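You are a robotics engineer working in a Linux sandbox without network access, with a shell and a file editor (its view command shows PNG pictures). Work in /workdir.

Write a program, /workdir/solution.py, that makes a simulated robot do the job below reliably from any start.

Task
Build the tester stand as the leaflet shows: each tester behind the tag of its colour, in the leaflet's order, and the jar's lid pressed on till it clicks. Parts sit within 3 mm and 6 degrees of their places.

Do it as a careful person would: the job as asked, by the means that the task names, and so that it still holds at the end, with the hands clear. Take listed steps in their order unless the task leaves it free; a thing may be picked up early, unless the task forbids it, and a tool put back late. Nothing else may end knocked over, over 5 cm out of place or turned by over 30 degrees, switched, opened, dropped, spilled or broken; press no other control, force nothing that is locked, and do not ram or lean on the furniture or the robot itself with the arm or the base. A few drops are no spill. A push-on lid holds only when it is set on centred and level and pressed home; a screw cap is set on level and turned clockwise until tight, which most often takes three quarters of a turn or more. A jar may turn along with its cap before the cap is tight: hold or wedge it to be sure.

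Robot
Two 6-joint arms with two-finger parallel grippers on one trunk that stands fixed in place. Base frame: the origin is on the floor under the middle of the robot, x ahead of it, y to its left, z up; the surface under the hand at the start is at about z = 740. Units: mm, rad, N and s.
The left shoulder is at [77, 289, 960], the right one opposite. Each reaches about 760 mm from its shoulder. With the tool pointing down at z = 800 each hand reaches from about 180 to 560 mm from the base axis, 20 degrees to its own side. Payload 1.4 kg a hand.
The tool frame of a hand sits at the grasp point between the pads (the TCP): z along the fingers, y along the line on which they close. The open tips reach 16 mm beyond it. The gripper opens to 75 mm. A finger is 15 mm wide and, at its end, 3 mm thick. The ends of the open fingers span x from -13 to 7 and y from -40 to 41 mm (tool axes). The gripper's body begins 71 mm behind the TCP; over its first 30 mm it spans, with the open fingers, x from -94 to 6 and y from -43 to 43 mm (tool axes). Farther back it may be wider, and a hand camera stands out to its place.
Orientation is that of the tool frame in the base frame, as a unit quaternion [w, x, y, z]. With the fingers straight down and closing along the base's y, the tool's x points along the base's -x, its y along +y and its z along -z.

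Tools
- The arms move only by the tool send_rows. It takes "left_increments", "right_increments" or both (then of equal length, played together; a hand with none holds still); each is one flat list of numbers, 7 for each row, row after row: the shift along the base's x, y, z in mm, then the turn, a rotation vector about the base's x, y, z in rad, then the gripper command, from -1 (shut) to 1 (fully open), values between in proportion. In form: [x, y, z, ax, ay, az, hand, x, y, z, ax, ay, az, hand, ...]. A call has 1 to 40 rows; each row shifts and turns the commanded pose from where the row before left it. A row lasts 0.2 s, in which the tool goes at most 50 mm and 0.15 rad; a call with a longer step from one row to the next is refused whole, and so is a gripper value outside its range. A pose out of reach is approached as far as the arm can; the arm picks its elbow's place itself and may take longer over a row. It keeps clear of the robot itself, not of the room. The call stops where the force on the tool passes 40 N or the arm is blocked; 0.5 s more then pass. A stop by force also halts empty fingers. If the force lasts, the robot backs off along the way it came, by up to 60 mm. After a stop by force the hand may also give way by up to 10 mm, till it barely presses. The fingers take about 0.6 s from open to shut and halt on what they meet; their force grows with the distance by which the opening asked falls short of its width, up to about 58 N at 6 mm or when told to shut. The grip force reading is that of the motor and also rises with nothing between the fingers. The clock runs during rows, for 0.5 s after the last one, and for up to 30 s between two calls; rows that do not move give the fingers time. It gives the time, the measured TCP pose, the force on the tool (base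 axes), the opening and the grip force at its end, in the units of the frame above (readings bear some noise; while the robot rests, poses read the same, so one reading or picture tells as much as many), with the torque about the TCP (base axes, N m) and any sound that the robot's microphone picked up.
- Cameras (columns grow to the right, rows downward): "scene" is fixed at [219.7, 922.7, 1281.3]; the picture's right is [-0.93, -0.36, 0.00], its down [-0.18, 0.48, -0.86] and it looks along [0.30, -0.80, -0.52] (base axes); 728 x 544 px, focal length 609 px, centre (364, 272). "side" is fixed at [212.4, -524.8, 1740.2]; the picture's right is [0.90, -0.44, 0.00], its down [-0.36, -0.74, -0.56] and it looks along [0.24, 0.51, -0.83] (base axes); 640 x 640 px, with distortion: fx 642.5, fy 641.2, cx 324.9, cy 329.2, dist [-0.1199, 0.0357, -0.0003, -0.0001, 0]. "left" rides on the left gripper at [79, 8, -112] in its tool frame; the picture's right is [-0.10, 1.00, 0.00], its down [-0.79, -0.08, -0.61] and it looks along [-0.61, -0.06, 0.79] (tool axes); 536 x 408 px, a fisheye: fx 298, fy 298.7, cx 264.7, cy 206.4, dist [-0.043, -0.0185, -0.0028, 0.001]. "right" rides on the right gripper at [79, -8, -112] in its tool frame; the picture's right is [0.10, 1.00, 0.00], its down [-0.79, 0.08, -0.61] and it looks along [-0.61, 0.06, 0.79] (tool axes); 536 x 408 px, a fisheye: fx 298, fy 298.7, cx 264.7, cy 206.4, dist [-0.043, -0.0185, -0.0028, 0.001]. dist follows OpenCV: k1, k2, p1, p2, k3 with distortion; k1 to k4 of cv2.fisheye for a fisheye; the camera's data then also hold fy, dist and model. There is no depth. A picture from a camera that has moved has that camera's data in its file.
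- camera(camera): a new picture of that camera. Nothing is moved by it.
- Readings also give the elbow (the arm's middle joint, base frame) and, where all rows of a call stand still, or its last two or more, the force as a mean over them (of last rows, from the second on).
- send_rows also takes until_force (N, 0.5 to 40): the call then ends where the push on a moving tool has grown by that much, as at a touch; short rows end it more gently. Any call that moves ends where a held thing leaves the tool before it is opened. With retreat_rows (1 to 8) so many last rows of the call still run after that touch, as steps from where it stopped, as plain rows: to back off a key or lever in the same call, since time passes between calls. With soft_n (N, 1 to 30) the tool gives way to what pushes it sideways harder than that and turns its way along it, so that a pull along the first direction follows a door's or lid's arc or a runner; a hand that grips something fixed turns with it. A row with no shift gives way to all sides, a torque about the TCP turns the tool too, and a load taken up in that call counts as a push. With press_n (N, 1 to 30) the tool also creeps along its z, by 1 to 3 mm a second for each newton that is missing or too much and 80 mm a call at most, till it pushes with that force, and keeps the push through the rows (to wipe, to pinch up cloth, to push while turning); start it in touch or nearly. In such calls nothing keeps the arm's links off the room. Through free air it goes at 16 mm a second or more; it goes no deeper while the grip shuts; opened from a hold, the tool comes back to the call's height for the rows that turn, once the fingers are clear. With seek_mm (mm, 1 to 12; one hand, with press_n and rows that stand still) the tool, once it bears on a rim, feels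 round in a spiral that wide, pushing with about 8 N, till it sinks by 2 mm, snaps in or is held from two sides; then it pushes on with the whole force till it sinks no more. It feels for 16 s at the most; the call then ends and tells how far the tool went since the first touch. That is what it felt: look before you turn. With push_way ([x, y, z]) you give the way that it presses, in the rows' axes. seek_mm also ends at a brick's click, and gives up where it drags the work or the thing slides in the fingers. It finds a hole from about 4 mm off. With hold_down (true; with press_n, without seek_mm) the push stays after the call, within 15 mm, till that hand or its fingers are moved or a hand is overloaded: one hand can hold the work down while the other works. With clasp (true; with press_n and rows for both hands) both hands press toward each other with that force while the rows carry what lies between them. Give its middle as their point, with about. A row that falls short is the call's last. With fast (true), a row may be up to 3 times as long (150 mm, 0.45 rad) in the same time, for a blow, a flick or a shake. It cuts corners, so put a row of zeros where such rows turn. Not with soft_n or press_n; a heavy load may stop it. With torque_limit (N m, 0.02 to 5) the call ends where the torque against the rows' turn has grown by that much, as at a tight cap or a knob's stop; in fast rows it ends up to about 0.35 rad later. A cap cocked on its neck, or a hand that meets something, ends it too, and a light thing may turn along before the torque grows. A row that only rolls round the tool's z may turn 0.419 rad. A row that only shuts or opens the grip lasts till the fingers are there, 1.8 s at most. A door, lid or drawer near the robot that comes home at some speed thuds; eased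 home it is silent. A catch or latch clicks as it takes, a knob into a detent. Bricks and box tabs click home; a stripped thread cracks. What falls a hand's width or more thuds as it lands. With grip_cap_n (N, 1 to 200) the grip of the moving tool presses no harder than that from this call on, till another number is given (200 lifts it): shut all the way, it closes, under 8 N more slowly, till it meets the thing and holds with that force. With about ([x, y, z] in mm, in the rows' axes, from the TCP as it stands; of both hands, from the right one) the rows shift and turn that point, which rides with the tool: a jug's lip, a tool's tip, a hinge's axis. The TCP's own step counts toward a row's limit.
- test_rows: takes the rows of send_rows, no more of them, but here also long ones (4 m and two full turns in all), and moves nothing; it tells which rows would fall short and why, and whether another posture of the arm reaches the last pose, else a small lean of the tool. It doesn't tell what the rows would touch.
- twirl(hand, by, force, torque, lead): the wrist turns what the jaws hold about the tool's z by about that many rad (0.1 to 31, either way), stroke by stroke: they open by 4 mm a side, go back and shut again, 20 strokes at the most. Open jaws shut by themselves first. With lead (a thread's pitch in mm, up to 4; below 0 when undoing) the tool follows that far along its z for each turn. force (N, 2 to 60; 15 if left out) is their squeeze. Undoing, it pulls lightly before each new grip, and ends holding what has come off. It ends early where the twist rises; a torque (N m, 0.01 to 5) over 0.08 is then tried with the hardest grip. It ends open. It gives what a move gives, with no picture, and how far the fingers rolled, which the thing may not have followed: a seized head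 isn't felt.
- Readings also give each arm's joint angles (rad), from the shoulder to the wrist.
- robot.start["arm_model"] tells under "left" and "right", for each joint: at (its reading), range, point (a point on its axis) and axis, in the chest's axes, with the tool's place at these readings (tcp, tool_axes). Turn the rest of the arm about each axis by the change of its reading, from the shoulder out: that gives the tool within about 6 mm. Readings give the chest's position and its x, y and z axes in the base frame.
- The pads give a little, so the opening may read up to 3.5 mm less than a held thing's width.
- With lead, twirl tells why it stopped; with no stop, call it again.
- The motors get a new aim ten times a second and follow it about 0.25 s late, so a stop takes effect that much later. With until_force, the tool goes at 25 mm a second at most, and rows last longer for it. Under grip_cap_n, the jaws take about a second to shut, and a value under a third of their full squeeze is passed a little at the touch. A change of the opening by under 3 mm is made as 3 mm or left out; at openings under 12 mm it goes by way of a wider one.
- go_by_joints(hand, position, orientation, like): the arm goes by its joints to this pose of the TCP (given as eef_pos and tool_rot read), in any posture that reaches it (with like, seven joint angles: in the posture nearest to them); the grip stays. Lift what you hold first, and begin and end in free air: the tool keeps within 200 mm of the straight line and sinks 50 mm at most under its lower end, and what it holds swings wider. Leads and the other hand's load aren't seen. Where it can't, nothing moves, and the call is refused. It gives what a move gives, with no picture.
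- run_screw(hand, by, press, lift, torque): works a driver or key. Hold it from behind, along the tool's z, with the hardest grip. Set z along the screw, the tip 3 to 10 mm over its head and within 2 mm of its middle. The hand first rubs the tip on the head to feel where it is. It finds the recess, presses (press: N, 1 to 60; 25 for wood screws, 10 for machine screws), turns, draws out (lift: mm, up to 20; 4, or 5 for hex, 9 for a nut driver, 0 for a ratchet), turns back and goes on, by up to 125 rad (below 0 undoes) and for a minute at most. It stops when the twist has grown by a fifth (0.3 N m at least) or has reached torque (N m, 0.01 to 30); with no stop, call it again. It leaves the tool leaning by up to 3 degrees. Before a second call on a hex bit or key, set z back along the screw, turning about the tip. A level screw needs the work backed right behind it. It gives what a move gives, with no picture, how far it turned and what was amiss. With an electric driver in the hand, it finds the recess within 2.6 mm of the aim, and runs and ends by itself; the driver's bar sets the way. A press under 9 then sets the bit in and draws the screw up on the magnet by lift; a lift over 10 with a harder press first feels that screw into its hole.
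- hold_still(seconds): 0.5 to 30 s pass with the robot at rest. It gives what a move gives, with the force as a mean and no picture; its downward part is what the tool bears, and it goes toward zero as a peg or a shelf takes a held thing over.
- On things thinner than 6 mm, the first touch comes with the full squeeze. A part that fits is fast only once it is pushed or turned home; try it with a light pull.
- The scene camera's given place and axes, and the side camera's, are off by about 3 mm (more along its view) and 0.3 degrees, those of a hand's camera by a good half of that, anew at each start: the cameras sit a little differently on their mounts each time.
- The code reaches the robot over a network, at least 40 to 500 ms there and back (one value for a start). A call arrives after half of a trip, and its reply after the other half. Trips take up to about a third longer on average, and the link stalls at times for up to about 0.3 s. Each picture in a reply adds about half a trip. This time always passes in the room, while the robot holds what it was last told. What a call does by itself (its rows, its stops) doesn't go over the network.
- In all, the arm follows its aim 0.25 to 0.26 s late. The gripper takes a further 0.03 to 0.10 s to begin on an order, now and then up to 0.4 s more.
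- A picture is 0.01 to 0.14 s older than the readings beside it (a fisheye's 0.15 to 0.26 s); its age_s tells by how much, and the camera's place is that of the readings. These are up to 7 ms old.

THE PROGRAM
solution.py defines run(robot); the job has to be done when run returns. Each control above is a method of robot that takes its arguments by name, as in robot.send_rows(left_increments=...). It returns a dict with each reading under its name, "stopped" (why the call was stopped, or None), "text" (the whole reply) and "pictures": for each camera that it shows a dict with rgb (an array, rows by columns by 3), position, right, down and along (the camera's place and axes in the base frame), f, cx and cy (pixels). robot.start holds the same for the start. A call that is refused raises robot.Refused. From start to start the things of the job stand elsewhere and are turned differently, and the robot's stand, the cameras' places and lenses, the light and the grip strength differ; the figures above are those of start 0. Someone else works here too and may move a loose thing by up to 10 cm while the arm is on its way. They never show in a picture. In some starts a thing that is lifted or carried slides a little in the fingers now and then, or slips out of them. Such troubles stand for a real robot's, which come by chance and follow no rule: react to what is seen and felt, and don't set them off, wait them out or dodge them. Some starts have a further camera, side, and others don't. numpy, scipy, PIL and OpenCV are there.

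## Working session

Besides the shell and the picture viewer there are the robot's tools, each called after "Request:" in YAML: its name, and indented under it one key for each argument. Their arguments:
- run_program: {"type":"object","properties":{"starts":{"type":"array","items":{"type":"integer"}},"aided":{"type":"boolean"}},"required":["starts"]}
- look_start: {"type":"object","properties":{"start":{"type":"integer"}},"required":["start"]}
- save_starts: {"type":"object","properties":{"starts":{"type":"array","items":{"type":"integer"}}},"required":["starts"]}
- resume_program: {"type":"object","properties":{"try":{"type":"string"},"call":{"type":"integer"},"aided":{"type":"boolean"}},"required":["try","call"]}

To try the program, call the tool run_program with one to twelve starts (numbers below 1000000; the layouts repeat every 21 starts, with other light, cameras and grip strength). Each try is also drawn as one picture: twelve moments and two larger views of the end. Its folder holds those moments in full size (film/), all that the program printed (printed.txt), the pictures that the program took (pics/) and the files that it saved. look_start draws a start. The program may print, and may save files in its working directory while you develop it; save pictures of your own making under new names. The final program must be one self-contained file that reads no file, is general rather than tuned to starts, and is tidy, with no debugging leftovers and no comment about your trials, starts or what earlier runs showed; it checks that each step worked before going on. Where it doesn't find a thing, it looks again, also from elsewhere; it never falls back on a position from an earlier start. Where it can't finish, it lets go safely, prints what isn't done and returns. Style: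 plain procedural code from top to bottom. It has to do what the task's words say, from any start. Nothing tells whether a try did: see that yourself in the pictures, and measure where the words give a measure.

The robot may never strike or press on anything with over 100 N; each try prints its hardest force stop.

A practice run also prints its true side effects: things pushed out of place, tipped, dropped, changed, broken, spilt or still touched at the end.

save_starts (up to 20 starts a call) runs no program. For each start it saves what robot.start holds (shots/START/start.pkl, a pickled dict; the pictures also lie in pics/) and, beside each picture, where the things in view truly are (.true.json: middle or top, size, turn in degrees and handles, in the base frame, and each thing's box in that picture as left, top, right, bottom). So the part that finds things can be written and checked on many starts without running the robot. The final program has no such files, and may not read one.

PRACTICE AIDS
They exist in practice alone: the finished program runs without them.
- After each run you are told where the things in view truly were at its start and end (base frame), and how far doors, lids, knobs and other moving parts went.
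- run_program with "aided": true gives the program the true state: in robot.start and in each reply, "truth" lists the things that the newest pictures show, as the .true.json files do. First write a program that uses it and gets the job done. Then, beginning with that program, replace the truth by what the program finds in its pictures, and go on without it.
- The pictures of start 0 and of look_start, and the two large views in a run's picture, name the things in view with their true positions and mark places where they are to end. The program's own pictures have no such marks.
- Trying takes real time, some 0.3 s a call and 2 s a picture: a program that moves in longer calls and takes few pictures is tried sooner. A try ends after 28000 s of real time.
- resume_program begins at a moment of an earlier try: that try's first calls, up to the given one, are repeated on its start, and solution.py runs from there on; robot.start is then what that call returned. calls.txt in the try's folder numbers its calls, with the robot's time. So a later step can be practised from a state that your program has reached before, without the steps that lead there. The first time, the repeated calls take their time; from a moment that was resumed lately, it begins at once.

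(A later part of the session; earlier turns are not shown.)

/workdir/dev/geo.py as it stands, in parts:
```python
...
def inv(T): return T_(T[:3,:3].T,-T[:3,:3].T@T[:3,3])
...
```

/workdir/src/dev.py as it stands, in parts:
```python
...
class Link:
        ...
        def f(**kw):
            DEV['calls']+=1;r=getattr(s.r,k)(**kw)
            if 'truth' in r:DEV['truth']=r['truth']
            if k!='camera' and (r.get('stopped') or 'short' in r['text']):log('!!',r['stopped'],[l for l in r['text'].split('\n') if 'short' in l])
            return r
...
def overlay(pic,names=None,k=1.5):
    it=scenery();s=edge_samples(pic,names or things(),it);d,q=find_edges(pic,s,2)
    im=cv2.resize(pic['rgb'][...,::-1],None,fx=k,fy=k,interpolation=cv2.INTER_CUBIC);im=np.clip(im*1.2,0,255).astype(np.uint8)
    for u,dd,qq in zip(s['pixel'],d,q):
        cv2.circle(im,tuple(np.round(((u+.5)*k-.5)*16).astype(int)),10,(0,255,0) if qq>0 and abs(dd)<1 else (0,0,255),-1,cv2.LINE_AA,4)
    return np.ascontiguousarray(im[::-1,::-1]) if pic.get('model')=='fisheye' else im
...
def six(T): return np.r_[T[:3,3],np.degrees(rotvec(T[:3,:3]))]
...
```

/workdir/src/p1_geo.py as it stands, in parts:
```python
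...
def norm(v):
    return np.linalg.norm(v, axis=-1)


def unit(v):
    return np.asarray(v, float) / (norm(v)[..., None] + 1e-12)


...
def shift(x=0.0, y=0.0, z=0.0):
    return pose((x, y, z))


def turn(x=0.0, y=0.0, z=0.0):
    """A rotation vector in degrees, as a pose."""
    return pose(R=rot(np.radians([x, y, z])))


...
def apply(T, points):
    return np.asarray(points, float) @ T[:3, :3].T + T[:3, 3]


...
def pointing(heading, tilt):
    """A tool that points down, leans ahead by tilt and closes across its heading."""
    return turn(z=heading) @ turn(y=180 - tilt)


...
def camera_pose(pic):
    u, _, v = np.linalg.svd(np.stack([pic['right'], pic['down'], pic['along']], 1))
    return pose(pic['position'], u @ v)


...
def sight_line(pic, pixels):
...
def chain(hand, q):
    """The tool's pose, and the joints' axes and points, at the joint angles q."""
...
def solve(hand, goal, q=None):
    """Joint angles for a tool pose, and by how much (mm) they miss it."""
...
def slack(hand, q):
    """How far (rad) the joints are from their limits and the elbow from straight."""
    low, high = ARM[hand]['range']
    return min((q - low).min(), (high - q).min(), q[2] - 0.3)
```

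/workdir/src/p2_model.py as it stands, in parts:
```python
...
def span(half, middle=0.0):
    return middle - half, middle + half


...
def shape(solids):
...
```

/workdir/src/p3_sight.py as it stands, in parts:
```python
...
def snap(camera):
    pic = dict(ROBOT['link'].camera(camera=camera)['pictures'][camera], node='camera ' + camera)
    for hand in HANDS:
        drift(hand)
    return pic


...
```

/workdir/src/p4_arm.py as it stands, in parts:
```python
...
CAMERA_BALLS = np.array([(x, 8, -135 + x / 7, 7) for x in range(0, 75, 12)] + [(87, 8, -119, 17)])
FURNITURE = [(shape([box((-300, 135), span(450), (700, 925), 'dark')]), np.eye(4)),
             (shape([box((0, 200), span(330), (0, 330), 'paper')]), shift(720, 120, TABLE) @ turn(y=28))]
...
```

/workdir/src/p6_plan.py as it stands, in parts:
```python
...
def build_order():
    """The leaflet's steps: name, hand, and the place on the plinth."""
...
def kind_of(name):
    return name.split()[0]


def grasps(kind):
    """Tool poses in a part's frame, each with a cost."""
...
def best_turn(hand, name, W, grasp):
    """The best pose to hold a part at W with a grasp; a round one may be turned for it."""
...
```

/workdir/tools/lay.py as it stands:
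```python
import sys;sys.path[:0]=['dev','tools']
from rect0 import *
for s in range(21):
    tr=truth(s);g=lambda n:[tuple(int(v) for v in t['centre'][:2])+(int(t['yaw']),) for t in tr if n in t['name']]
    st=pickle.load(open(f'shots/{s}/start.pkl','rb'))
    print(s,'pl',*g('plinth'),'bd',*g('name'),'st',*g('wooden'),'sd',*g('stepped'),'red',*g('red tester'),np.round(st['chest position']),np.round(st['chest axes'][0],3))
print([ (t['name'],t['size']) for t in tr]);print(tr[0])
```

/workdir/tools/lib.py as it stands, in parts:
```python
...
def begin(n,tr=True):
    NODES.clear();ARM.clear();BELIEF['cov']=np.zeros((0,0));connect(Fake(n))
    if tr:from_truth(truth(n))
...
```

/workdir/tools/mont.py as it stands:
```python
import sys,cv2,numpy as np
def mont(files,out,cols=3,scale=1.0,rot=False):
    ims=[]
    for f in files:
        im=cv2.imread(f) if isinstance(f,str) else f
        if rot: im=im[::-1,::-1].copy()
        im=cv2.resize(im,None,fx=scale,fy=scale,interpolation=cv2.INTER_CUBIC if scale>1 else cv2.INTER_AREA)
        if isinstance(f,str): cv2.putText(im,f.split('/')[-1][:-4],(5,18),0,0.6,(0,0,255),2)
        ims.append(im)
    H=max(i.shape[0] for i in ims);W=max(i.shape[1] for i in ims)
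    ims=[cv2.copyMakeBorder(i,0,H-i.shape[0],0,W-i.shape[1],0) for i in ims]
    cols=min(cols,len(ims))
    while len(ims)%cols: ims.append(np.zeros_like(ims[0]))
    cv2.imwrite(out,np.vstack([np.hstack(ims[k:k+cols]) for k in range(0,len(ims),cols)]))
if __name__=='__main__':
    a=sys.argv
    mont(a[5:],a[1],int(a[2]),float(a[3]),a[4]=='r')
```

```bash
cd /workdir && cat src/p5_find.py src/p6_plan.py src/dev.py tools/lib.py tools/t3.py
```

```text
# ---------------------------------------------------------- finding things

STOCK = {
    'left tray': {
        'side 1': (-55, 45, 8, 90), 'side 2': (-55, 88, 8, 90), 'board': (0, 0, 8, 0),
        'step 1': (0, -138, 6, 0), 'step 2': (0, -62, 6, 0), 'cup': (98, 76, 6, 0)},
    'right tray': {
        'tester purple': (-70, 0, 8, 0), 'tester red': (0, 0, 8, 0), 'tester green': (70, 0, 8, 0),
        'tester orange': (-70, 60, 8, 0), 'tester yellow': (0, 60, 8, 0), 'tester blue': (70, 60, 8, 0),
        'tag red': (-70, -114, 8, 0), 'tag green': (0, -114, 8, 0), 'tag orange': (70, -114, 8, 0),
        'tag yellow': (-70, -154, 8, 0), 'tag purple': (0, -154, 8, 0), 'tag blue': (70, -154, 8, 0),
        'jar': (-40, -64, 6, 0), 'lid': (40, -64, 6, 0)}}


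def stock(tray, T, cov):
    """Puts a tray with its parts as they are packed."""
    put(tray, None, T, cov)
    for name, (x, y, z, yaw) in STOCK[tray].items():
        put(name, tray, shift(x, y, z) @ turn(z=yaw), on_surface(0.5, 0.5) if z == 8 else on_surface(6, 3))


# ------------------------------------------------------- places and grasps

SLOT_FLOOR, WELL_FLOOR, TAG_FLOOR, TESTER_FLOOR = 8.0, 10.0, 8.0, 6.0


def build_order():
    """The leaflet's steps: name, hand, and the place on the plinth."""
    lower, upper = shift(0, -7, SLOT_FLOOR + 42), shift(0, 43, SLOT_FLOOR + 76)
    jobs = [('side 1', 'left', shift(95, 28, SLOT_FLOOR)), ('side 2', 'left', shift(-95, 28, SLOT_FLOOR)),
            ('step 1', 'left', lower), ('step 2', 'left', upper),
            ('board', 'left', shift(0, 78, SLOT_FLOOR + 137))]
    for kind, y, z in (('tag', -16, TAG_FLOOR), ('tester', 7, TESTER_FLOOR)):
        jobs += [(f'{kind} {colour}', 'right', (upper, lower)[k // 3] @ shift(58 * (k % 3 - 1), y, z))
                 for k, colour in enumerate(COLOURS)]
    return jobs + [('cup', 'left', shift(-84, -65, WELL_FLOOR)), ('jar', 'right', shift(84, -65, WELL_FLOOR)),
                   ('lid', 'right', shift(84, -65, WELL_FLOOR + 32))]


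PLACES = {name: place for name, _, place in build_order()}
WIDTH = dict(side=20, step=48, board=4, tag=36, tester=18, cup=40, jar=40, lid=42)
ROUND = ('tester', 'cup', 'jar', 'lid')


def kind_of(name):
    return name.split()[0]


def grasps(kind):
    """Tool poses in a part's frame, each with a cost."""
    if kind == 'side':
        return [(shift(0, 50, z) @ pointing(heading, tilt), abs(z - 108) / 10 + abs(tilt - 30) / 10)
                for heading in (0, 180) for z in (108, 122, 136) for tilt in range(20, 71, 10)]
    if kind == 'step':
        return [(turn(z=heading) @ shift(x, 0, 19) @ pointing(0, tilt), abs(x) / 10 + abs(tilt - 15) / 10)
                for heading in (0, 180) for x in (-20, 0) for tilt in (-10, 0, 15, 25, 35)]
    if kind == 'board':
        return [(turn(z=heading) @ shift(x, 0, 50) @ pointing(0, tilt), abs(x) / 15 + abs(tilt - 10) / 10)
                for heading in (0, 180) for x in (-20, 0, 20, 40) for tilt in (-7, 0, 10, 20)]
    if kind == 'tag':
        return [(shift(z=28) @ pointing(heading, tilt), abs(tilt - 20) / 10)
                for heading in (90, -90) for tilt in (0, 10, 20, 30, 40, 50)]
    height, best = dict(tester=(64, 25), cup=(52, 20), jar=(32, 15), lid=(18.5, 0))[kind]
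    return [(shift(z=height) @ pointing(0, tilt), abs(tilt - best) / 10) for tilt in range(0, 51, 10)]


def backed_off(T, mm):
    """A tool pose drawn back, half along the fingers and half upward."""
    return pose(mm * unit(UP - T[:3, 2])) @ T


def merit(hand, T, opening, items):
    """How comfortably the hand reaches a pose: below zero, it does not."""
    heading = np.degrees(np.arctan2(-T[0, 1], T[1, 1]))
    off = abs(wrap(heading - bearing(hand, T[:3, 3])))
    if off > 125:
        return -100.0
    q, miss = solve(hand, T)
    if miss > 0.5:
        return -20 - miss
    back, miss = solve(hand, backed_off(T, 30), q)
    lifted, short = solve(hand, shift(z=25) @ T, q)
    free = min(slack(hand, posture) for posture in (q, back, lifted)) - (miss + short) / 50
    balls = np.vstack([arm_balls(hand, posture, opening, False) for posture in (q, back)])
    tips = (balls[:, :3] - T[:3, 3]) @ T[:3, 2] > -5
    room = min(gap(balls[~tips], items, 14) - 3, 3 * gap(balls[tips], items, 4))
    return min(room, 60 * free, 10) + min(room, 60 * free, 0) - off / 100


def best_turn(hand, name, W, grasp):
    """The best pose to hold a part at W with a grasp; a round one may be turned for it."""
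    kind, items = kind_of(name), obstacles(name)
    ahead = bearing(hand, W[:3, 3]) - yaw_of(W)
    turns = ahead + np.arange(-90, 91, 15) if kind in ROUND else [0]
    options = [W @ turn(z=a) @ grasp for a in turns]
    return max(((merit(hand, T, WIDTH[kind] + 9, items), T) for T in options), key=lambda option: option[0])


def choose_grasp(hand, name):
    """The tool pose to pick a part with, so that it can also be put in its place."""
    options = []
    leans = (0, 2, 4) if name == 'board' else (0,)
    for (grasp, cost), lean in itertools.product(grasps(kind_of(name)), leans):
        leaning = shift(z=10) @ turn(x=lean) @ shift(z=-10)
        at_pick, T = best_turn(hand, name, where(name) @ leaning, grasp)
        cost += lean
        at_place = best_turn(hand, name, where('plinth') @ PLACES[name], grasp)[0] if at_pick > -10 else -50
        options.append((min(at_pick, at_place) - cost, at_pick, at_place, T))
    return max(options, key=lambda option: option[0])


# ---------------------------------------------------------------- dev only
import pickle,time,os,json
np.set_printoptions(precision=1,suppress=True,linewidth=200)
DEV=dict(calls=0,pics=0,t0=time.time())
class Link:
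    def __init__(s,robot): s.r=robot;s.start=robot.start;s.Refused=robot.Refused
    def __getattr__(s,k):
        def f(**kw):
            DEV['calls']+=1;r=getattr(s.r,k)(**kw)
            if 'truth' in r:DEV['truth']=r['truth']
            if k!='camera' and (r.get('stopped') or 'short' in r['text']):log('!!',r['stopped'],[l for l in r['text'].split('\n') if 'short' in l])
            return r
        return f
def log(*a):
    with open('log.txt','a') as f:print('[%d %ds]'%(DEV['calls'],time.time()-DEV['t0']),*a,file=f)
def overlay(pic,names=None,k=1.5):
    it=scenery();s=edge_samples(pic,names or things(),it);d,q=find_edges(pic,s,2)
    im=cv2.resize(pic['rgb'][...,::-1],None,fx=k,fy=k,interpolation=cv2.INTER_CUBIC);im=np.clip(im*1.2,0,255).astype(np.uint8)
    for u,dd,qq in zip(s['pixel'],d,q):
        cv2.circle(im,tuple(np.round(((u+.5)*k-.5)*16).astype(int)),10,(0,255,0) if qq>0 and abs(dd)<1 else (0,0,255),-1,cv2.LINE_AA,4)
    return np.ascontiguousarray(im[::-1,::-1]) if pic.get('model')=='fisheye' else im
def state():
    return dict(nodes={n:{k:v for k,v in d.items() if k!='shape'} for n,d in NODES.items()},cov=BELIEF['cov'],arm=ARM,robot={k:v for k,v in ROBOT.items() if k not in('link','reply')},calls=DEV['calls'])
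def load_state(st):
    NODES.clear();ARM.clear()
    for n,d in st['nodes'].items():NODES[n]=dict(d,shape=SHAPES.get(n if n in SHAPES else n.split()[0]))
    BELIEF['cov']=st['cov'];ARM.update(st['arm']);ROBOT.update(st['robot']);DEV['calls']=st['calls']
def checkpoint(tag):
    pickle.dump(state(),open('ck_%s.pkl'%tag.replace(' ','_'),'wb'));log('== checkpoint',tag,'call',DEV['calls'])
_look=look
def look(camera,*wanted,**kw):
    before=pickle.dumps(state());t=time.process_time();pic=_look(camera,*wanted,**kw)
    pickle.dump(dict(before=pickle.loads(before),after=state(),pic={k:v for k,v in pic.items() if isinstance(k,str)},wanted=wanted),open('look_%04d.pkl'%DEV['calls'],'wb'))
    log('look',camera,{str(k):round(float(v),2) for k,v in pic['share'].items()},'%.1fs'%(time.process_time()-t))
    return pic
def six(T): return np.r_[T[:3,3],np.degrees(rotvec(T[:3,:3]))]
def from_truth(tr):
    P=lambda t:shift(*t['centre'][:2],t['foot_top_z'][0])@turn(z=t['yaw'])
    g=lambda n:[P(t) for t in tr if n in t['name']]
    put('plinth',None,g('plinth')[0],on_surface(1,1))
    stock('left tray',g('name board')[0]@shift(z=-8),on_surface(1,1));stock('right tray',g('red tester')[0]@shift(z=-8),on_surface(1,1))
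    for n,T in zip(('step 1','step 2'),sorted(g('wooden'),key=lambda T:T[0,3])):
        par='left tray' if T[2,3]>743 else None;put(n,par,inv(where(par))@T,on_surface(1,1))
import sys,glob,os
sys.path[:0]=['/workdir/tools']
_src=''.join(open(f).read() for f in sorted(glob.glob('/workdir/src/p[0-9]*.py')))+open('/workdir/src/dev.py').read()
exec(compile(_src,'all','exec'))
from mont import mont
def log(*a): print(*a)
def truth(s):
    T={}
    for f in glob.glob(f'/workdir/shots/{s}/pics/*.true.json'):
        for t in json.load(open(f))['things']: T[(t['name'],tuple(t['centre']))]=t
    return [t for k,t in sorted(T.items())]
class Fake:
    def __init__(s,n): s.start=pickle.load(open(f'/workdir/shots/{n}/start.pkl','rb'))
    def camera(s,camera): return dict(pictures={camera:s.start['pictures'][camera]})
def begin(n,tr=True):
    NODES.clear();ARM.clear();BELIEF['cov']=np.zeros((0,0));connect(Fake(n))
    if tr:from_truth(truth(n))
def draw(eye,at,f=500,size=(420,340),balls=None):
    eye,at=np.array(eye,float),np.array(at,float);z=unit(at-eye);x=unit(np.cross(z,UP));C=pose(eye,np.c_[x,np.cross(z,x),z])
    pic=dict(f=f,cx=size[0]/2,cy=size[1]/2);uv=np.stack(np.meshgrid(np.arange(size[0]),np.arange(size[1])),-1).reshape(-1,2)
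    im=cast(list(scenery().values()),eye,sight_line(pic,uv)@C[:3,:3].T)[1].reshape(size[1],size[0],3)[...,::-1].astype(np.uint8).copy()
    for b in ([] if balls is None else balls):
        P=apply(inv(C),b[:3]);cv2.circle(im,tuple(project(pic,P).astype(int)),int(b[3]*f/norm(P)),(0,0,255))
    return im
def worst(balls,skip=()):
    o=[(gap(balls,[(NODES[n]['shape'],where(n))]),n) for n in things() if n not in skip and lineage(n)[-1] not in HANDS]+[(gap(balls,[f]),'furn%d'%k) for k,f in enumerate(FURNITURE)]
    return [(round(float(a),1),n) for a,n in sorted(o)[:3]]
def pose_arm(h,T,op=None):
    ARM[h]['read']=solve(h,T)[0]-NODES[h]['T']
    if op is not None:ARM[h]['opening']=op
exec(open('/workdir/tools/lib.py').read())
def feas(n,P,verbose=False):
    begin(n);NODES['plinth']['T']=P;out=[]
    for name,hand,place in build_order():
        if name in('tag orange','tag blue','tester orange','tester blue') and not verbose:r=None
        else:r=choose_grasp(hand,name)
        if r:
            out.append(min(r[1],r[2]))
            if verbose:print(name,np.array(r[:3]),'tilt %.0f'%np.degrees(np.arccos(-r[3][2,2])),(inv(where(name))@r[3])[:3,3])
        put(name,'plinth',place,np.eye(6))
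    return np.array(out)
if __name__=='__main__':
  t=time.time()
  for n,P in((1,shift(320,90,740)@turn(z=-45)),(2,shift(330,110,740)@turn(z=-45)),(13,shift(330,0,740)@turn(z=-45))):
    print(n);feas(n,P,True)
  print(time.time()-t)
```

View /workdir/start0/pics/000_scene.png

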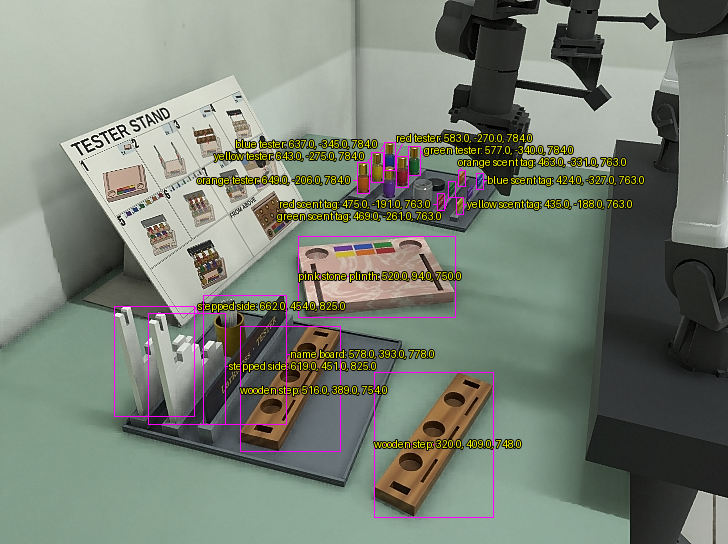

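View /workdir/start0/pics/000_side.png

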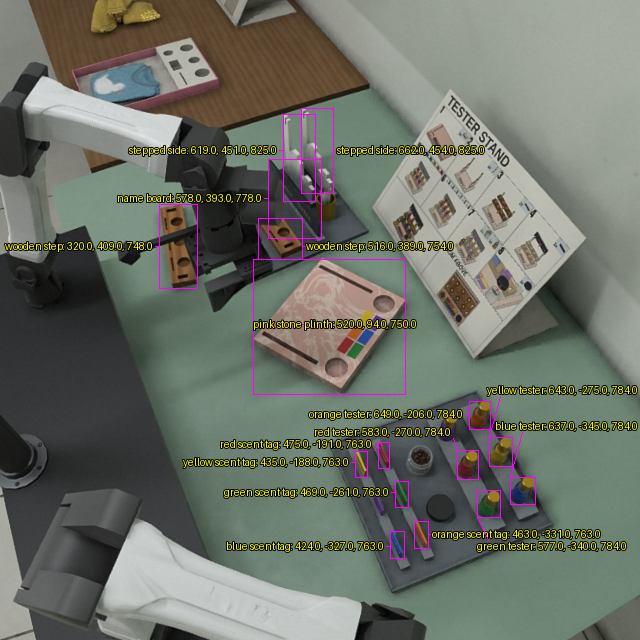

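```bash
cd /workdir && python tools/lay.py; time python tools/t3.py
```

```text
0 pl (520, 94, 31) bd (578, 393, -86) st (320, 409, -101) (516, 389, -86) sd (619, 451, 4) (662, 454, 4) red (583, -270, -95) [ -0.  -0. 960.] [ 1. -0.  0.]
1 pl (500, 124, -5) bd (578, 390, -88) st (440, 386, -88) (516, 388, -88) sd (622, 446, 2) (665, 447, 2) red (586, -185, -90) [  0.  -0. 960.] [ 1. -0.  0.]
2 pl (520, 186, 179) bd (563, 508, -83) st (426, 491, -83) (501, 500, -83) sd (601, 568, 7) (643, 573, 7) red (592, -131, -92) [ -0.  -0. 960.] [ 1. -0.  0.]
3 pl (522, 127, 37) bd (530, 449, -93) st (392, 457, -93) (468, 452, -93) sd (578, 501, -3) (621, 498, -3) red (587, -177, -89) [  0.   0. 960.] [ 1. -0.  0.]
4 pl (544, 119, 62) bd (571, 423, -88) st (292, 381, 85) (509, 421, -88) sd (614, 479, 2) (657, 480, 2) red (601, -236, -88) [ -0.   0. 960.] [ 1. -0.  0.]
5 pl (499, 75, -137) bd (555, 398, -85) st (418, 387, -85) (493, 393, -85) sd (596, 457, 5) (638, 460, 5) red (579, -225, -90) [ -0.   0. 960.] [ 1. -0.  0.]
6 pl (506, 126, 36) bd (573, 447, -88) st (315, 421, -99) (511, 444, -88) sd (616, 504, 2) (659, 506, 2) red (616, -235, -91) [ -0.  -0. 960.] [ 1. -0.  0.]
7 pl (472, 35, 121) bd (541, 342, -86) st (404, 332, -86) (479, 338, -86) sd (582, 401, 4) (625, 404, 4) red (594, -306, -93) [  0.   0. 960.] [ 1. -0.  0.]
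8 pl (536, 120, 100) bd (568, 417, -94) st (430, 427, -94) (506, 422, -94) sd (617, 469, -4) (660, 466, -4) red (589, -190, -91) [  0.   0. 960.] [ 1. -0.  0.]
9 pl (527, 28, -41) bd (547, 388, -81) st (410, 367, -81) (485, 378, -81) sd (583, 449, 9) (625, 456, 9) red (579, -275, -90) [  0.   0. 960.] [ 1. -0.  0.]
10 pl (485, 118, -2) bd (578, 425, -88) st (441, 419, -88) (516, 422, -88) sd (621, 481, 2) (664, 483, 2) red (582, -208, -91) [ -0.   0. 960.] [ 1. -0.  0.]
11 pl (542, 142, -96) bd (572, 423, -93) st (307, 339, -69) (475, 415, -83) sd (620, 476, -3) (663, 474, -3) red (582, -202, -91) [  0.   0. 960.] [ 1. -0.  0.]
12 pl (479, 122, -58) bd (529, 452, -94) st (391, 462, -94) (467, 456, -94) sd (578, 504, -4) (620, 501, -4) red (596, -194, -91) [ -0.  -0. 960.] [ 1. -0.  0.]
13 pl (481, 27, 179) bd (588, 362, -90) st (291, 267, 105) (526, 363, -90) sd (633, 417, 0) (676, 417, 0) red (586, -289, -92) [ -0.   0. 960.] [ 1. -0.  0.]
14 pl (557, 97, -170) bd (565, 385, -90) st (309, 270, 87) (503, 385, -90) sd (610, 440, 0) (653, 440, 0) red (581, -230, -92) [ -0.  -0. 960.] [ 1. -0.  0.]
15 pl (497, 123, -92) bd (580, 436, -89) st (442, 433, -89) (518, 435, -89) sd (623, 492, 1) (666, 493, 1) red (591, -183, -93) [  0.  -0. 960.] [ 1. -0.  0.]
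16 pl (496, 30, 154) bd (564, 373, -87) st (312, 345, -85) (502, 370, -87) sd (607, 430, 3) (650, 432, 3) red (589, -287, -88) [ -0.   0. 960.] [ 1. -0.  0.]
17 pl (512, 90, -39) bd (569, 390, -92) st (431, 395, -92) (507, 392, -92) sd (616, 443, -2) (659, 441, -2) red (579, -225, -90) [ -0.   0. 960.] [ 1. -0.  0.]
18 pl (490, 180, -161) bd (586, 471, -90) st (448, 472, -90) (524, 472, -90) sd (632, 526, 0) (675, 526, 0) red (585, -175, -85) [ -0.  -0. 960.] [ 1. -0.  0.]
19 pl (526, 166, -176) bd (544, 439, -87) st (406, 433, -87) (482, 436, -87) sd (586, 496, 3) (629, 497, 3) red (588, -179, -87) [  0.  -0. 960.] [ 1. -0.  0.]
20 pl (494, 23, -21) bd (574, 338, -92) st (312, 368, 110) (512, 340, -92) sd (621, 392, -2) (664, 391, -2) red (588, -308, -95) [ -0.   0. 960.] [ 1. -0.  0.]
[('blue scent tag', [36.0, 3.0, 30.0]), ('blue tester', [25.0, 25.0, 72.0]), ('green scent tag', [36.0, 3.0, 30.0]), ('green tester', [25.0, 25.0, 72.0]), ('name board', [222.0, 4.0, 60.0]), ('orange scent tag', [36.0, 3.0, 30.0]), ('orange tester', [25.0, 25.0, 72.0]), ('pink stone plinth', [230.0, 190.0, 20.0]), ('red scent tag', [36.0, 3.0, 30.0]), ('red tester', [25.0, 25.0, 72.0]), ('stepped side', [8.0, 120.0, 155.0]), ('stepped side', [8.0, 120.0, 155.0]), ('wooden step', [216.0, 48.0, 16.0]), ('wooden step', [216.0, 48.0, 16.0]), ('yellow scent tag', [36.0, 3.0, 30.0]), ('yellow tester', [25.0, 25.0, 72.0])]
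{'name': 'blue scent tag', 'centre': [428.0, -363.0, 763.0], 'size': [36.0, 3.0, 30.0], 'yaw': -95.0, 'tilt': 0, 'foot_top_z': [748.0, 778.0], 'box': [45, 219, 64, 230]}
1
side 1 [8.8 9.8 9.9] tilt 40 [  0.  50. 108.]
side 2 [7.7 9.8 9.7] tilt 50 [ -0.  50. 108.]
step 1 [ 1.3  2.8 10. ] tilt 0 [ 0.  0. 19.]
step 2 [5.3 5.3 9.9] tilt 15 [ 0.  0. 19.]
board [7.  9.  9.8] tilt 10 [ 0.  -1.4 50. ]
tag red [7.8 9.8 9.8] tilt 40 [ 0.  0. 28.]
tag orange [7.  9.9 9. ] tilt 40 [ 0.  0. 28.]
tag yellow [7.  9.7 9. ] tilt 40 [ 0.  0. 28.]
tag green [9.8 9.8 9.8] tilt 20 [ 0.  0. 28.]
tag blue [9.1 9.9 9.1] tilt 20 [ 0.  0. 28.]
tag purple [9.2 9.8 9.2] tilt 20 [ 0.  0. 28.]
tester red [ 7.3 10.   9.8] tilt 50 [ 0.  0. 64.]
tester orange [ 7.4 10.   9.9] tilt 50 [ 0.  0. 64.]
tester yellow [ 7.5 10.  10. ] tilt 50 [ 0.  0. 64.]
tester green [ 9.5 10.  10. ] tilt 30 [ 0.  0. 64.]
tester blue [ 9.5 10.  10. ] tilt 30 [ 0.  0. 64.]
tester purple [ 9.5 10.  10. ] tilt 30 [ 0.  0. 64.]
cup [-1. 10.  0.] tilt 30 [ 0.  0. 52.]
jar [ 7.5 10.  10. ] tilt 40 [ 0.  0. 32.]
lid [ 6. 10. 10.] tilt 40 [ 0.   0.  18.5]
2
side 1 [8.8 9.8 9.8] tilt 40 [  0.  50. 108.]
side 2 [7.7 9.8 9.7] tilt 50 [  0.  50. 108.]
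step 1 [1.2 2.7 9.9] tilt 0 [ 0.  0. 19.]
step 2 [5.6 5.6 9.8] tilt 15 [ 0.  0. 19.]
board [3.9 8.9 9.5] tilt 4 [ 0.  -2.8 49.9]
tag red [7.7 9.7 9.8] tilt 40 [ 0.  0. 28.]
tag orange [7.  9.8 9. ] tilt 40 [ 0.  0. 28.]
tag yellow [7.  9.7 9. ] tilt 40 [ 0.  0. 28.]
tag green [9.8 9.8 9.8] tilt 20 [ 0.  0. 28.]
tag blue [9.1 9.8 9.1] tilt 20 [ 0.  0. 28.]
tag purple [9.2 9.7 9.2] tilt 20 [ 0.  0. 28.]
tester red [ 7.3 10.   9.8] tilt 50 [ 0.  0. 64.]
tester orange [ 7.3 10.   9.8] tilt 50 [ 0.  0. 64.]
tester yellow [ 7.5 10.  10. ] tilt 50 [ 0.  0. 64.]
tester green [ 9.5 10.  10. ] tilt 30 [ 0.  0. 64.]
tester blue [ 9.5 10.  10. ] tilt 30 [ 0.  0. 64.]
tester purple [ 9.5 10.  10. ] tilt 30 [ 0.  0. 64.]
cup [-1.3 10.  -0.3] tilt 30 [ 0.  0. 52.]
jar [ 7.5 10.  10. ] tilt 40 [ 0.  0. 32.]
lid [ 6. 10. 10.] tilt 40 [ 0.   0.  18.5]
13
side 1 [8.8 9.8 9.9] tilt 40 [  0.  50. 108.]
side 2 [7.8 9.8 9.9] tilt 50 [  0.  50. 108.]
step 1 [ 7.4  8.9 10. ] tilt 0 [ 0.  0. 19.]
step 2 [ 5.2  5.2 10. ] tilt 15 [ 0.  0. 19.]
board [5.  9.  9.9] tilt 11 [ 0.  -2.8 49.9]
tag red [7.9 9.9 9.9] tilt 40 [ 0.  0. 28.]
tag orange [7.  9.9 9. ] tilt 40 [ 0.  0. 28.]
tag yellow [7.  9.9 9. ] tilt 40 [ 0.  0. 28.]
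tag green [ 9.9 10.   9.9] tilt 20 [ 0.  0. 28.]
tag blue [9.2 9.9 9.2] tilt 20 [ 0.  0. 28.]
tag purple [ 9.2 10.   9.2] tilt 20 [ 0.  0. 28.]
tester red [ 7.5 10.  10. ] tilt 50 [ 0.  0. 64.]
tester orange [ 7.5 10.  10. ] tilt 50 [ 0.  0. 64.]
tester yellow [ 7.5 10.  10. ] tilt 50 [ 0.  0. 64.]
tester green [ 9.5 10.  10. ] tilt 30 [ 0.  0. 64.]
tester blue [ 9.5 10.  10. ] tilt 30 [ 0.  0. 64.]
tester purple [ 9.5 10.  10. ] tilt 30 [ 0.  0. 64.]
cup [-1.8 10.  -0.8] tilt 30 [ 0.  0. 52.]
jar [ 8.2 10.   9.7] tilt 30 [ 0.  0. 32.]
lid [ 6. 10. 10.] tilt 40 [ 0.   0.  18.5]
12.012198209762573
real	0m12.391s
user	0m12.556s
sys	0m0.036s
```

```bash
cd /workdir && cat > tools/t6.py <<'E'
exec(open('/workdir/tools/lib.py').read())
begin(0);P=ROBOT['link'].start['pictures']
def plane(c,a,b):
    C=camera_pose(P[c]);r=sight_line(P[c],np.array([a,b],float))@C[:3,:3].T;n=unit(np.cross(*r));return n,n@C[:3,3]
n1,d1=plane('scene',(614,143),(585,415));n2,d2=plane('side',(62,227),(225,570))
for y in (-300,0,300):
    print(np.linalg.solve([n1,n2,[0,1,0]],[d1,d2,y]))
E
python tools/t6.py
```

```text
[ 185.9 -300.  1019.8]
[158.8   0.  739.4]
[131.6 300.  459. ]
```

```bash
cd /workdir && python - <<'E'
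import re
s=open('src/p4_arm.py').read()
s=s.replace("FURNITURE = [(shape([box((-300, 135), span(450), (700, 925), 'dark')]), np.eye(4)),",
"FURNITURE = [(shape([box((-300, 178), span(500), (855, 922), 'dark'),\n                     box((-300, 110), span(500), (700, 855), 'dark')]), np.eye(4)),")
open('src/p4_arm.py','w').write(s)
E
cat > tools/t7.py <<'E'
exec(open('/workdir/tools/t3.py').read().split("if __name__")[0])
# placement-only feasibility, far trays
def placef(P):
    begin(2,False);put('plinth',None,P,np.eye(6));out={}
    for name,hand,place in build_order():
        if name not in('tag orange','tag blue','tester orange','tester blue'):
            W=P@place;best=-99
            for g,c in grasps(kind_of(name)):
                if kind_of(name) in('side',) and g[1,1]<0: continue
                best=max(best,best_turn(hand,name,W,g)[0]-0.3*c)
            out[name]=best
        put(name,'plinth',place,np.eye(6))
    k=min(out,key=out.get);return out[k],k
import sys
for yaw in map(int,sys.argv[1:]):
    print('yaw',yaw)
    for x in (340,380,420,460):
        print(x,' | '.join('%4d:%5.1f %-8s'%(y,*[(a,b[:3]+b[-3:]) for a,b in [placef(shift(x,y,740)@turn(z=yaw))]][0]) for y in (-40,20,80,140)),flush=True)
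E
(python tools/t7.py -20 -45 > /tmp/a.txt &  python tools/t7.py -65 -90 > /tmp/b.txt; wait); cat /tmp/a.txt /tmp/b.txt
```

```text
yaw -20
340  -40:  8.2 taglow   |   20:  8.2 taglow   |   80:  8.0 cupcup   |  140:  8.3 taglow  
380  -40:  8.1 taglow   |   20:  8.2 taglow   |   80:  8.2 taglow   |  140:  8.3 taglow  
420  -40:  8.1 taglow   |   20:  8.2 taglow   |   80:  8.2 taglow   |  140:  8.2 taglow  
460  -40:  8.1 taglow   |   20:  8.1 taglow   |   80:  8.2 taglow   |  140:  4.4 teslow  
yaw -45
340  -40:  2.7 cupcup   |   20:  3.5 cupcup   |   80:  3.2 cupcup   |  140:  3.6 cupcup  
380  -40:  8.3 taglow   |   20:  8.4 taglow   |   80:  8.5 taglow   |  140:  8.4 taglow  
420  -40:  8.3 taglow   |   20:  8.4 taglow   |   80:  8.4 taglow   |  140:  8.5 taglow  
460  -40:-22.3 boaard   |   20:  8.4 taglow   |   80:  8.4 taglow   |  140:  8.4 taglow  
yaw -65
340  -40:  0.6 cupcup   |   20:  2.3 cupcup   |   80:  0.5 cupcup   |  140:-22.3 tageen  
380  -40:  8.4 taglow   |   20:  8.4 taglow   |   80:  8.3 taglow   |  140:  7.0 cupcup  
420  -40: -3.3 boaard   |   20:  8.4 taglow   |   80:  8.3 taglow   |  140:  8.3 taglow  
460  -40:-43.6 boaard   |   20:-34.7 boaard   |   80:  8.1 boaard   |  140:  4.3 tesred  
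yaw -90
340  -40: -1.4 jarjar   |   20: -2.1 jarjar   |   80: -3.2 jarjar   |  140:-57.6 tageen  
380  -40:-39.1 boaard   |   20:  2.5 jarjar   |   80:  4.6 jarjar   |  140:-62.4 tagred  
420  -40:-45.2 boaard   |   20:-35.7 boaard   |   80:  0.3 boaard   |  140:-68.9 tagred  
460  -40:-68.1 boaard   |   20:-49.5 boaard   |   80:-47.6 boaard   |  140:-65.7 tagred  
```

```bash
cd /workdir && (python tools/t7.py 0 20 -110 > /tmp/a.txt &  python tools/t7.py 40 65 -135 > /tmp/b.txt; wait); cat /tmp/a.txt /tmp/b.txt
```

```text
yaw 0
340  -40:  8.0 taglow   |   20:  8.0 taglow   |   80:  8.1 taglow   |  140:  8.1 taglow  
380  -40:  7.9 taglow   |   20:  8.0 taglow   |   80:  8.0 taglow   |  140:  8.1 taglow  
420  -40:  7.9 taglow   |   20:  8.0 taglow   |   80:  8.0 taglow   |  140:  7.7 taglow  
460  -40:  7.9 taglow   |   20:  7.9 taglow   |   80:  6.9 teslow   |  140:-86.5 taglow  
yaw 20
340  -40:  7.8 taglow   |   20:  7.9 taglow   |   80:  7.9 taglow   |  140:  7.6 taglow  
380  -40:  7.8 taglow   |   20:  7.8 taglow   |   80:  7.9 taglow   |  140:-23.2 taglow  
420  -40:  5.3 cupcup   |   20:  7.8 taglow   |   80:-24.6 taglow   |  140:-51.1 tagple  
460  -40:-39.8 tagple   |   20:-54.8 taglow   |   80:-57.7 taglow   |  140:-79.8 taglow  
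yaw -110
340  -40:-31.3 boaard   |   20: -7.1 jarjar   |   80: -3.4 jarjar   |  140:-59.4 tagred  
380  -40:-50.3 boaard   |   20:-27.2 boaard   |   80:-22.8 tagred   |  140:-75.0 tagred  
420  -40:-59.3 boaard   |   20:-55.7 boaard   |   80:-65.5 boaard   |  140:-95.9 tagred  
460  -40:-78.1 boaard   |   20:-67.3 boaard   |   80:-63.9 boaard   |  140:-86.2 boaard  
yaw 40
340  -40: -0.6 side 2   |   20: -0.5 side 2   |   80:-62.4 taglow   |  140:-64.6 taglow  
380  -40:  6.9 cupcup   |   20:-21.8 taglow   |   80:-52.3 taglow   |  140:-87.6 taglow  
420  -40: -5.7 taglow   |   20:-43.6 taglow   |   80:-65.8 taglow   |  140:-99.0 taglow  
460  -40:-43.5 taglow   |   20:-60.2 taglow   |   80:-90.8 taglow   |  140:-99.0 taglow  
yaw 65
340  -40:-99.0 side 2   |   20:-99.0 side 2   |   80:-52.8 side 2   |  140:-65.1 tagple  
380  -40:-99.0 side 2   |   20:-50.2 side 2   |   80:-38.2 taglow   |  140:-76.9 tagple  
420  -40:-48.2 side 2   |   20:-33.2 side 2   |   80:-51.0 tagple   |  140:-89.6 tagple  
460  -40:-44.7 side 2   |   20:-44.0 taglow   |   80:-75.0 taglow   |  140:-94.7 taglow  
yaw -135
340  -40:-81.3 side 2   |   20:-21.9 boaard   |   80:-58.9 tagred   |  140:-60.8 tageen  
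380  -40:-67.2 side 2   |   20:-90.1 boaard   |   80:-52.2 tagred   |  140:-82.4 tagred  
420  -40:-76.7 boaard   |   20:-72.9 side 2   |   80:-99.0 side 2   |  140:-99.0 tagred  
460  -40:-99.0 side 2   |   20:-77.3 side 2   |   80:-89.8 tagred   |  140:-99.0 tagred  
```

```bash
cd /workdir && cat > tools/t8.py <<'E'
exec(open('/workdir/tools/lib.py').read())
out={h:[] for h in HANDS};ims=[]
for n in range(40):
    begin(n)
    for h in HANDS:
        pic=snap(h);T0=NODES['camera '+h]['T'].copy()
        sh=fit(pic,[h+' +',h+' -'],0.3)
        T1=NODES['camera '+h]['T']
        # displacement of the TCP as seen by the camera, in tool axes
        d=(T1@inv(T0))[:3,3]
        out[h].append(np.r_[sh*100,d,six(inv(T0)@T1)[:3]])
        if n in(0,5):ims.append(overlay(pic,[h+' +',h+' -'],2)[40:480,150:950])
for h in HANDS:
    a=np.array(out[h]);print(h,'mean',a.mean(0),'std',a.std(0),'min share',np.sort(a[:,0])[:6])
cv2.imwrite('viz/f.png',np.vstack([np.hstack(ims[:2]),np.hstack(ims[2:])]))
E
python tools/t8.py
```

```text
left mean [93.7  0.6 -0.3 -0.6 -0.4 -0.1 -0.8] std [3.1 1.4 1.  1.5 0.9 0.9 1.8] min share [85.4 86.  89.  89.2 89.9 91. ]
right mean [90.7  0.5  0.6  0.3  0.5 -0.5 -0. ] std [5.9 1.5 1.2 1.5 1.1 1.  1.8] min share [74.  75.4 77.4 78.5 84.1 85.6]
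```

View /workdir/viz/f.png

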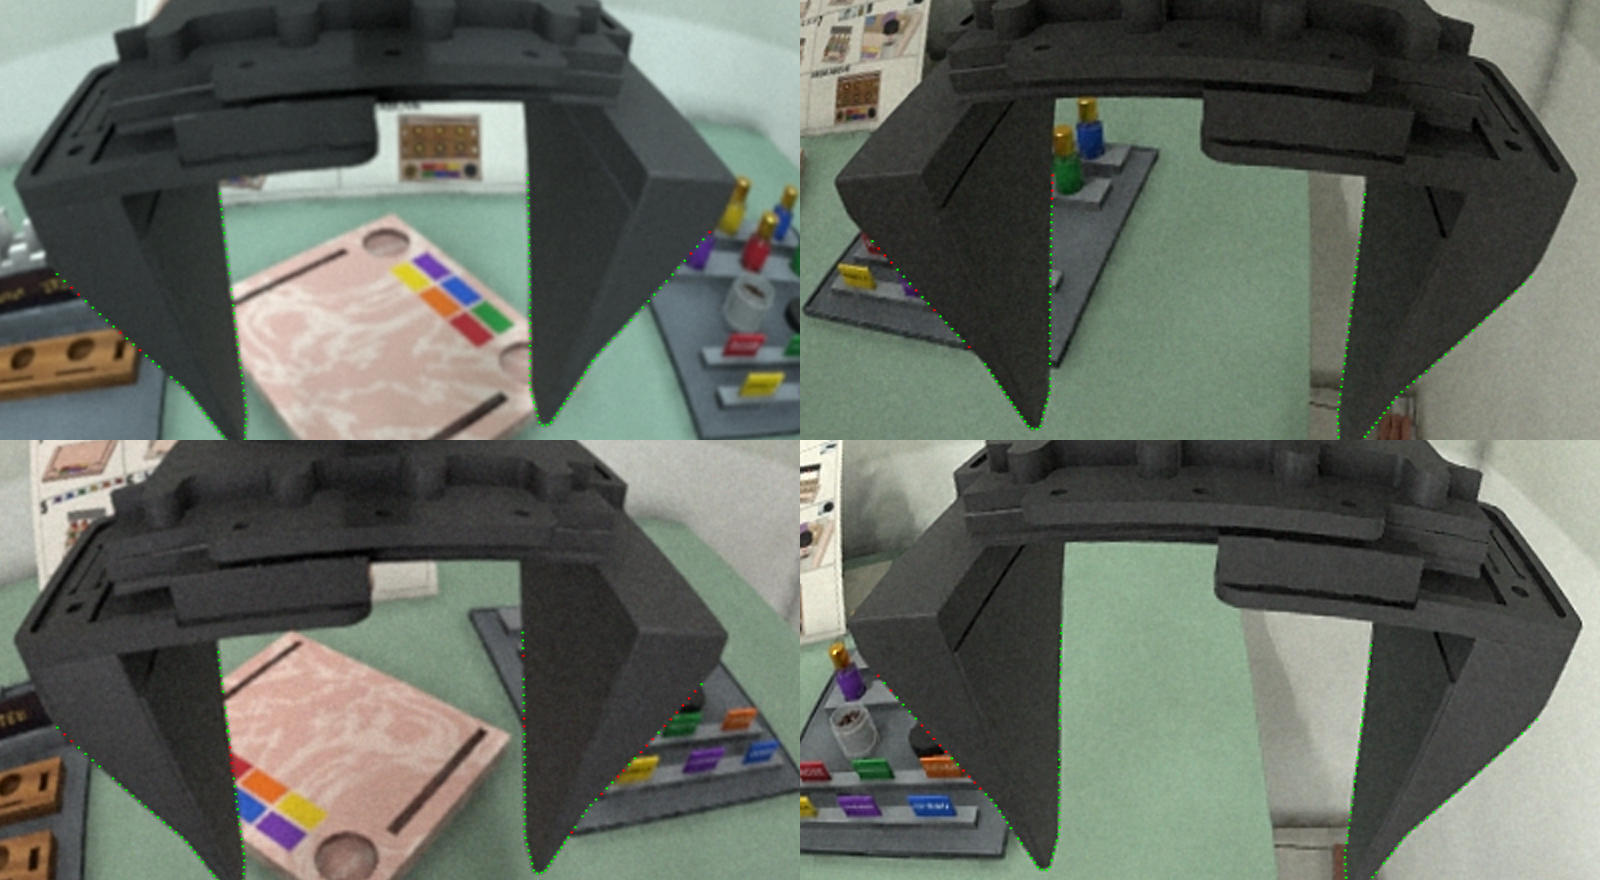

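```bash
cd /workdir && cat > tools/t9.py <<'E'
exec(open('/workdir/tools/lib.py').read())
begin(1);h='left'
q=ARM[h]['read'];T,ax,pts=chain(h,q);print(apply(inv(T),pts),pts[:2],np.degrees(ARM[h]['range']))
sh=pts[1]
for tilt in (0,15,30,45):
  for off in (0,45,90,120,-45,-90,-120):
    ok=[]
    for d in range(200,700,5):
        G=shift(77+d,289,767)@pointing(off,tilt);q,m=solve(h,G)
        if m<.5 and slack(h,q)>.12: ok.append((d,norm(apply(G,(-45,0,-185))-(77,289,pts[1][2]))))
    print(tilt,off,np.array(ok[:1]+ok[-1:]).ravel(),end=' | ')
  print()
E
python tools/t9.py
```

```text
[[ 247.7  171.5   80. ]
 [ 230.3  161.    39.2]
 [ 173.8  124.8 -216.1]
 [ -43.6   -0.8 -240.3]
 [ -78.3  -19.8 -166.3]
 [ -44.     0.  -131. ]] [[ 60.2 299.9 919. ]
 [ 77.5 289.8 959.9]] [[-148.  -88.    2.  -88.    2. -118.]
 [ 173.  118.  175.   88.  178.  118.]]
0 0 [200.  245.1 470.  515.1] | 0 45 [200.  234.1 480.  512.9] | 0 90 [200.  205.2 510.  512. ] | 0 120 [] | 0 -45 [200.  234.1 480.  512.9] | 0 -90 [200.  205.2 510.  512. ] | 0 -120 [200.  181.9 315.  295.2] | 
15 0 [200.  195.6 530.  525.6] | 15 45 [200.  196.9 525.  521.9] | 15 90 [200.  200.1 510.  510. ] | 15 120 [] | 15 -45 [200.  196.9 525.  521.9] | 15 -90 [200.  200.1 510.  510. ] | 15 -120 [] | 
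30 0 [200.  146.8 595.  541.6] | 30 45 [200.  166.8 570.  533.6] | 30 90 [200.  207.3 505.  507.9] | 30 120 [] | 30 -45 [200.  166.8 570.  533.6] | 30 -90 [200.  207.3 510.  512.9] | 30 -120 [] | 
45 0 [260.  163.8 655.  556.8] | 45 45 [200.  150.7 610.  545.4] | 45 90 [340.  355.4 485.  495.9] | 45 120 [] | 45 -45 [200.  150.7 615.  550.3] | 45 -90 [260.  279.8 495.  505.7] | 45 -120 [] | 
```

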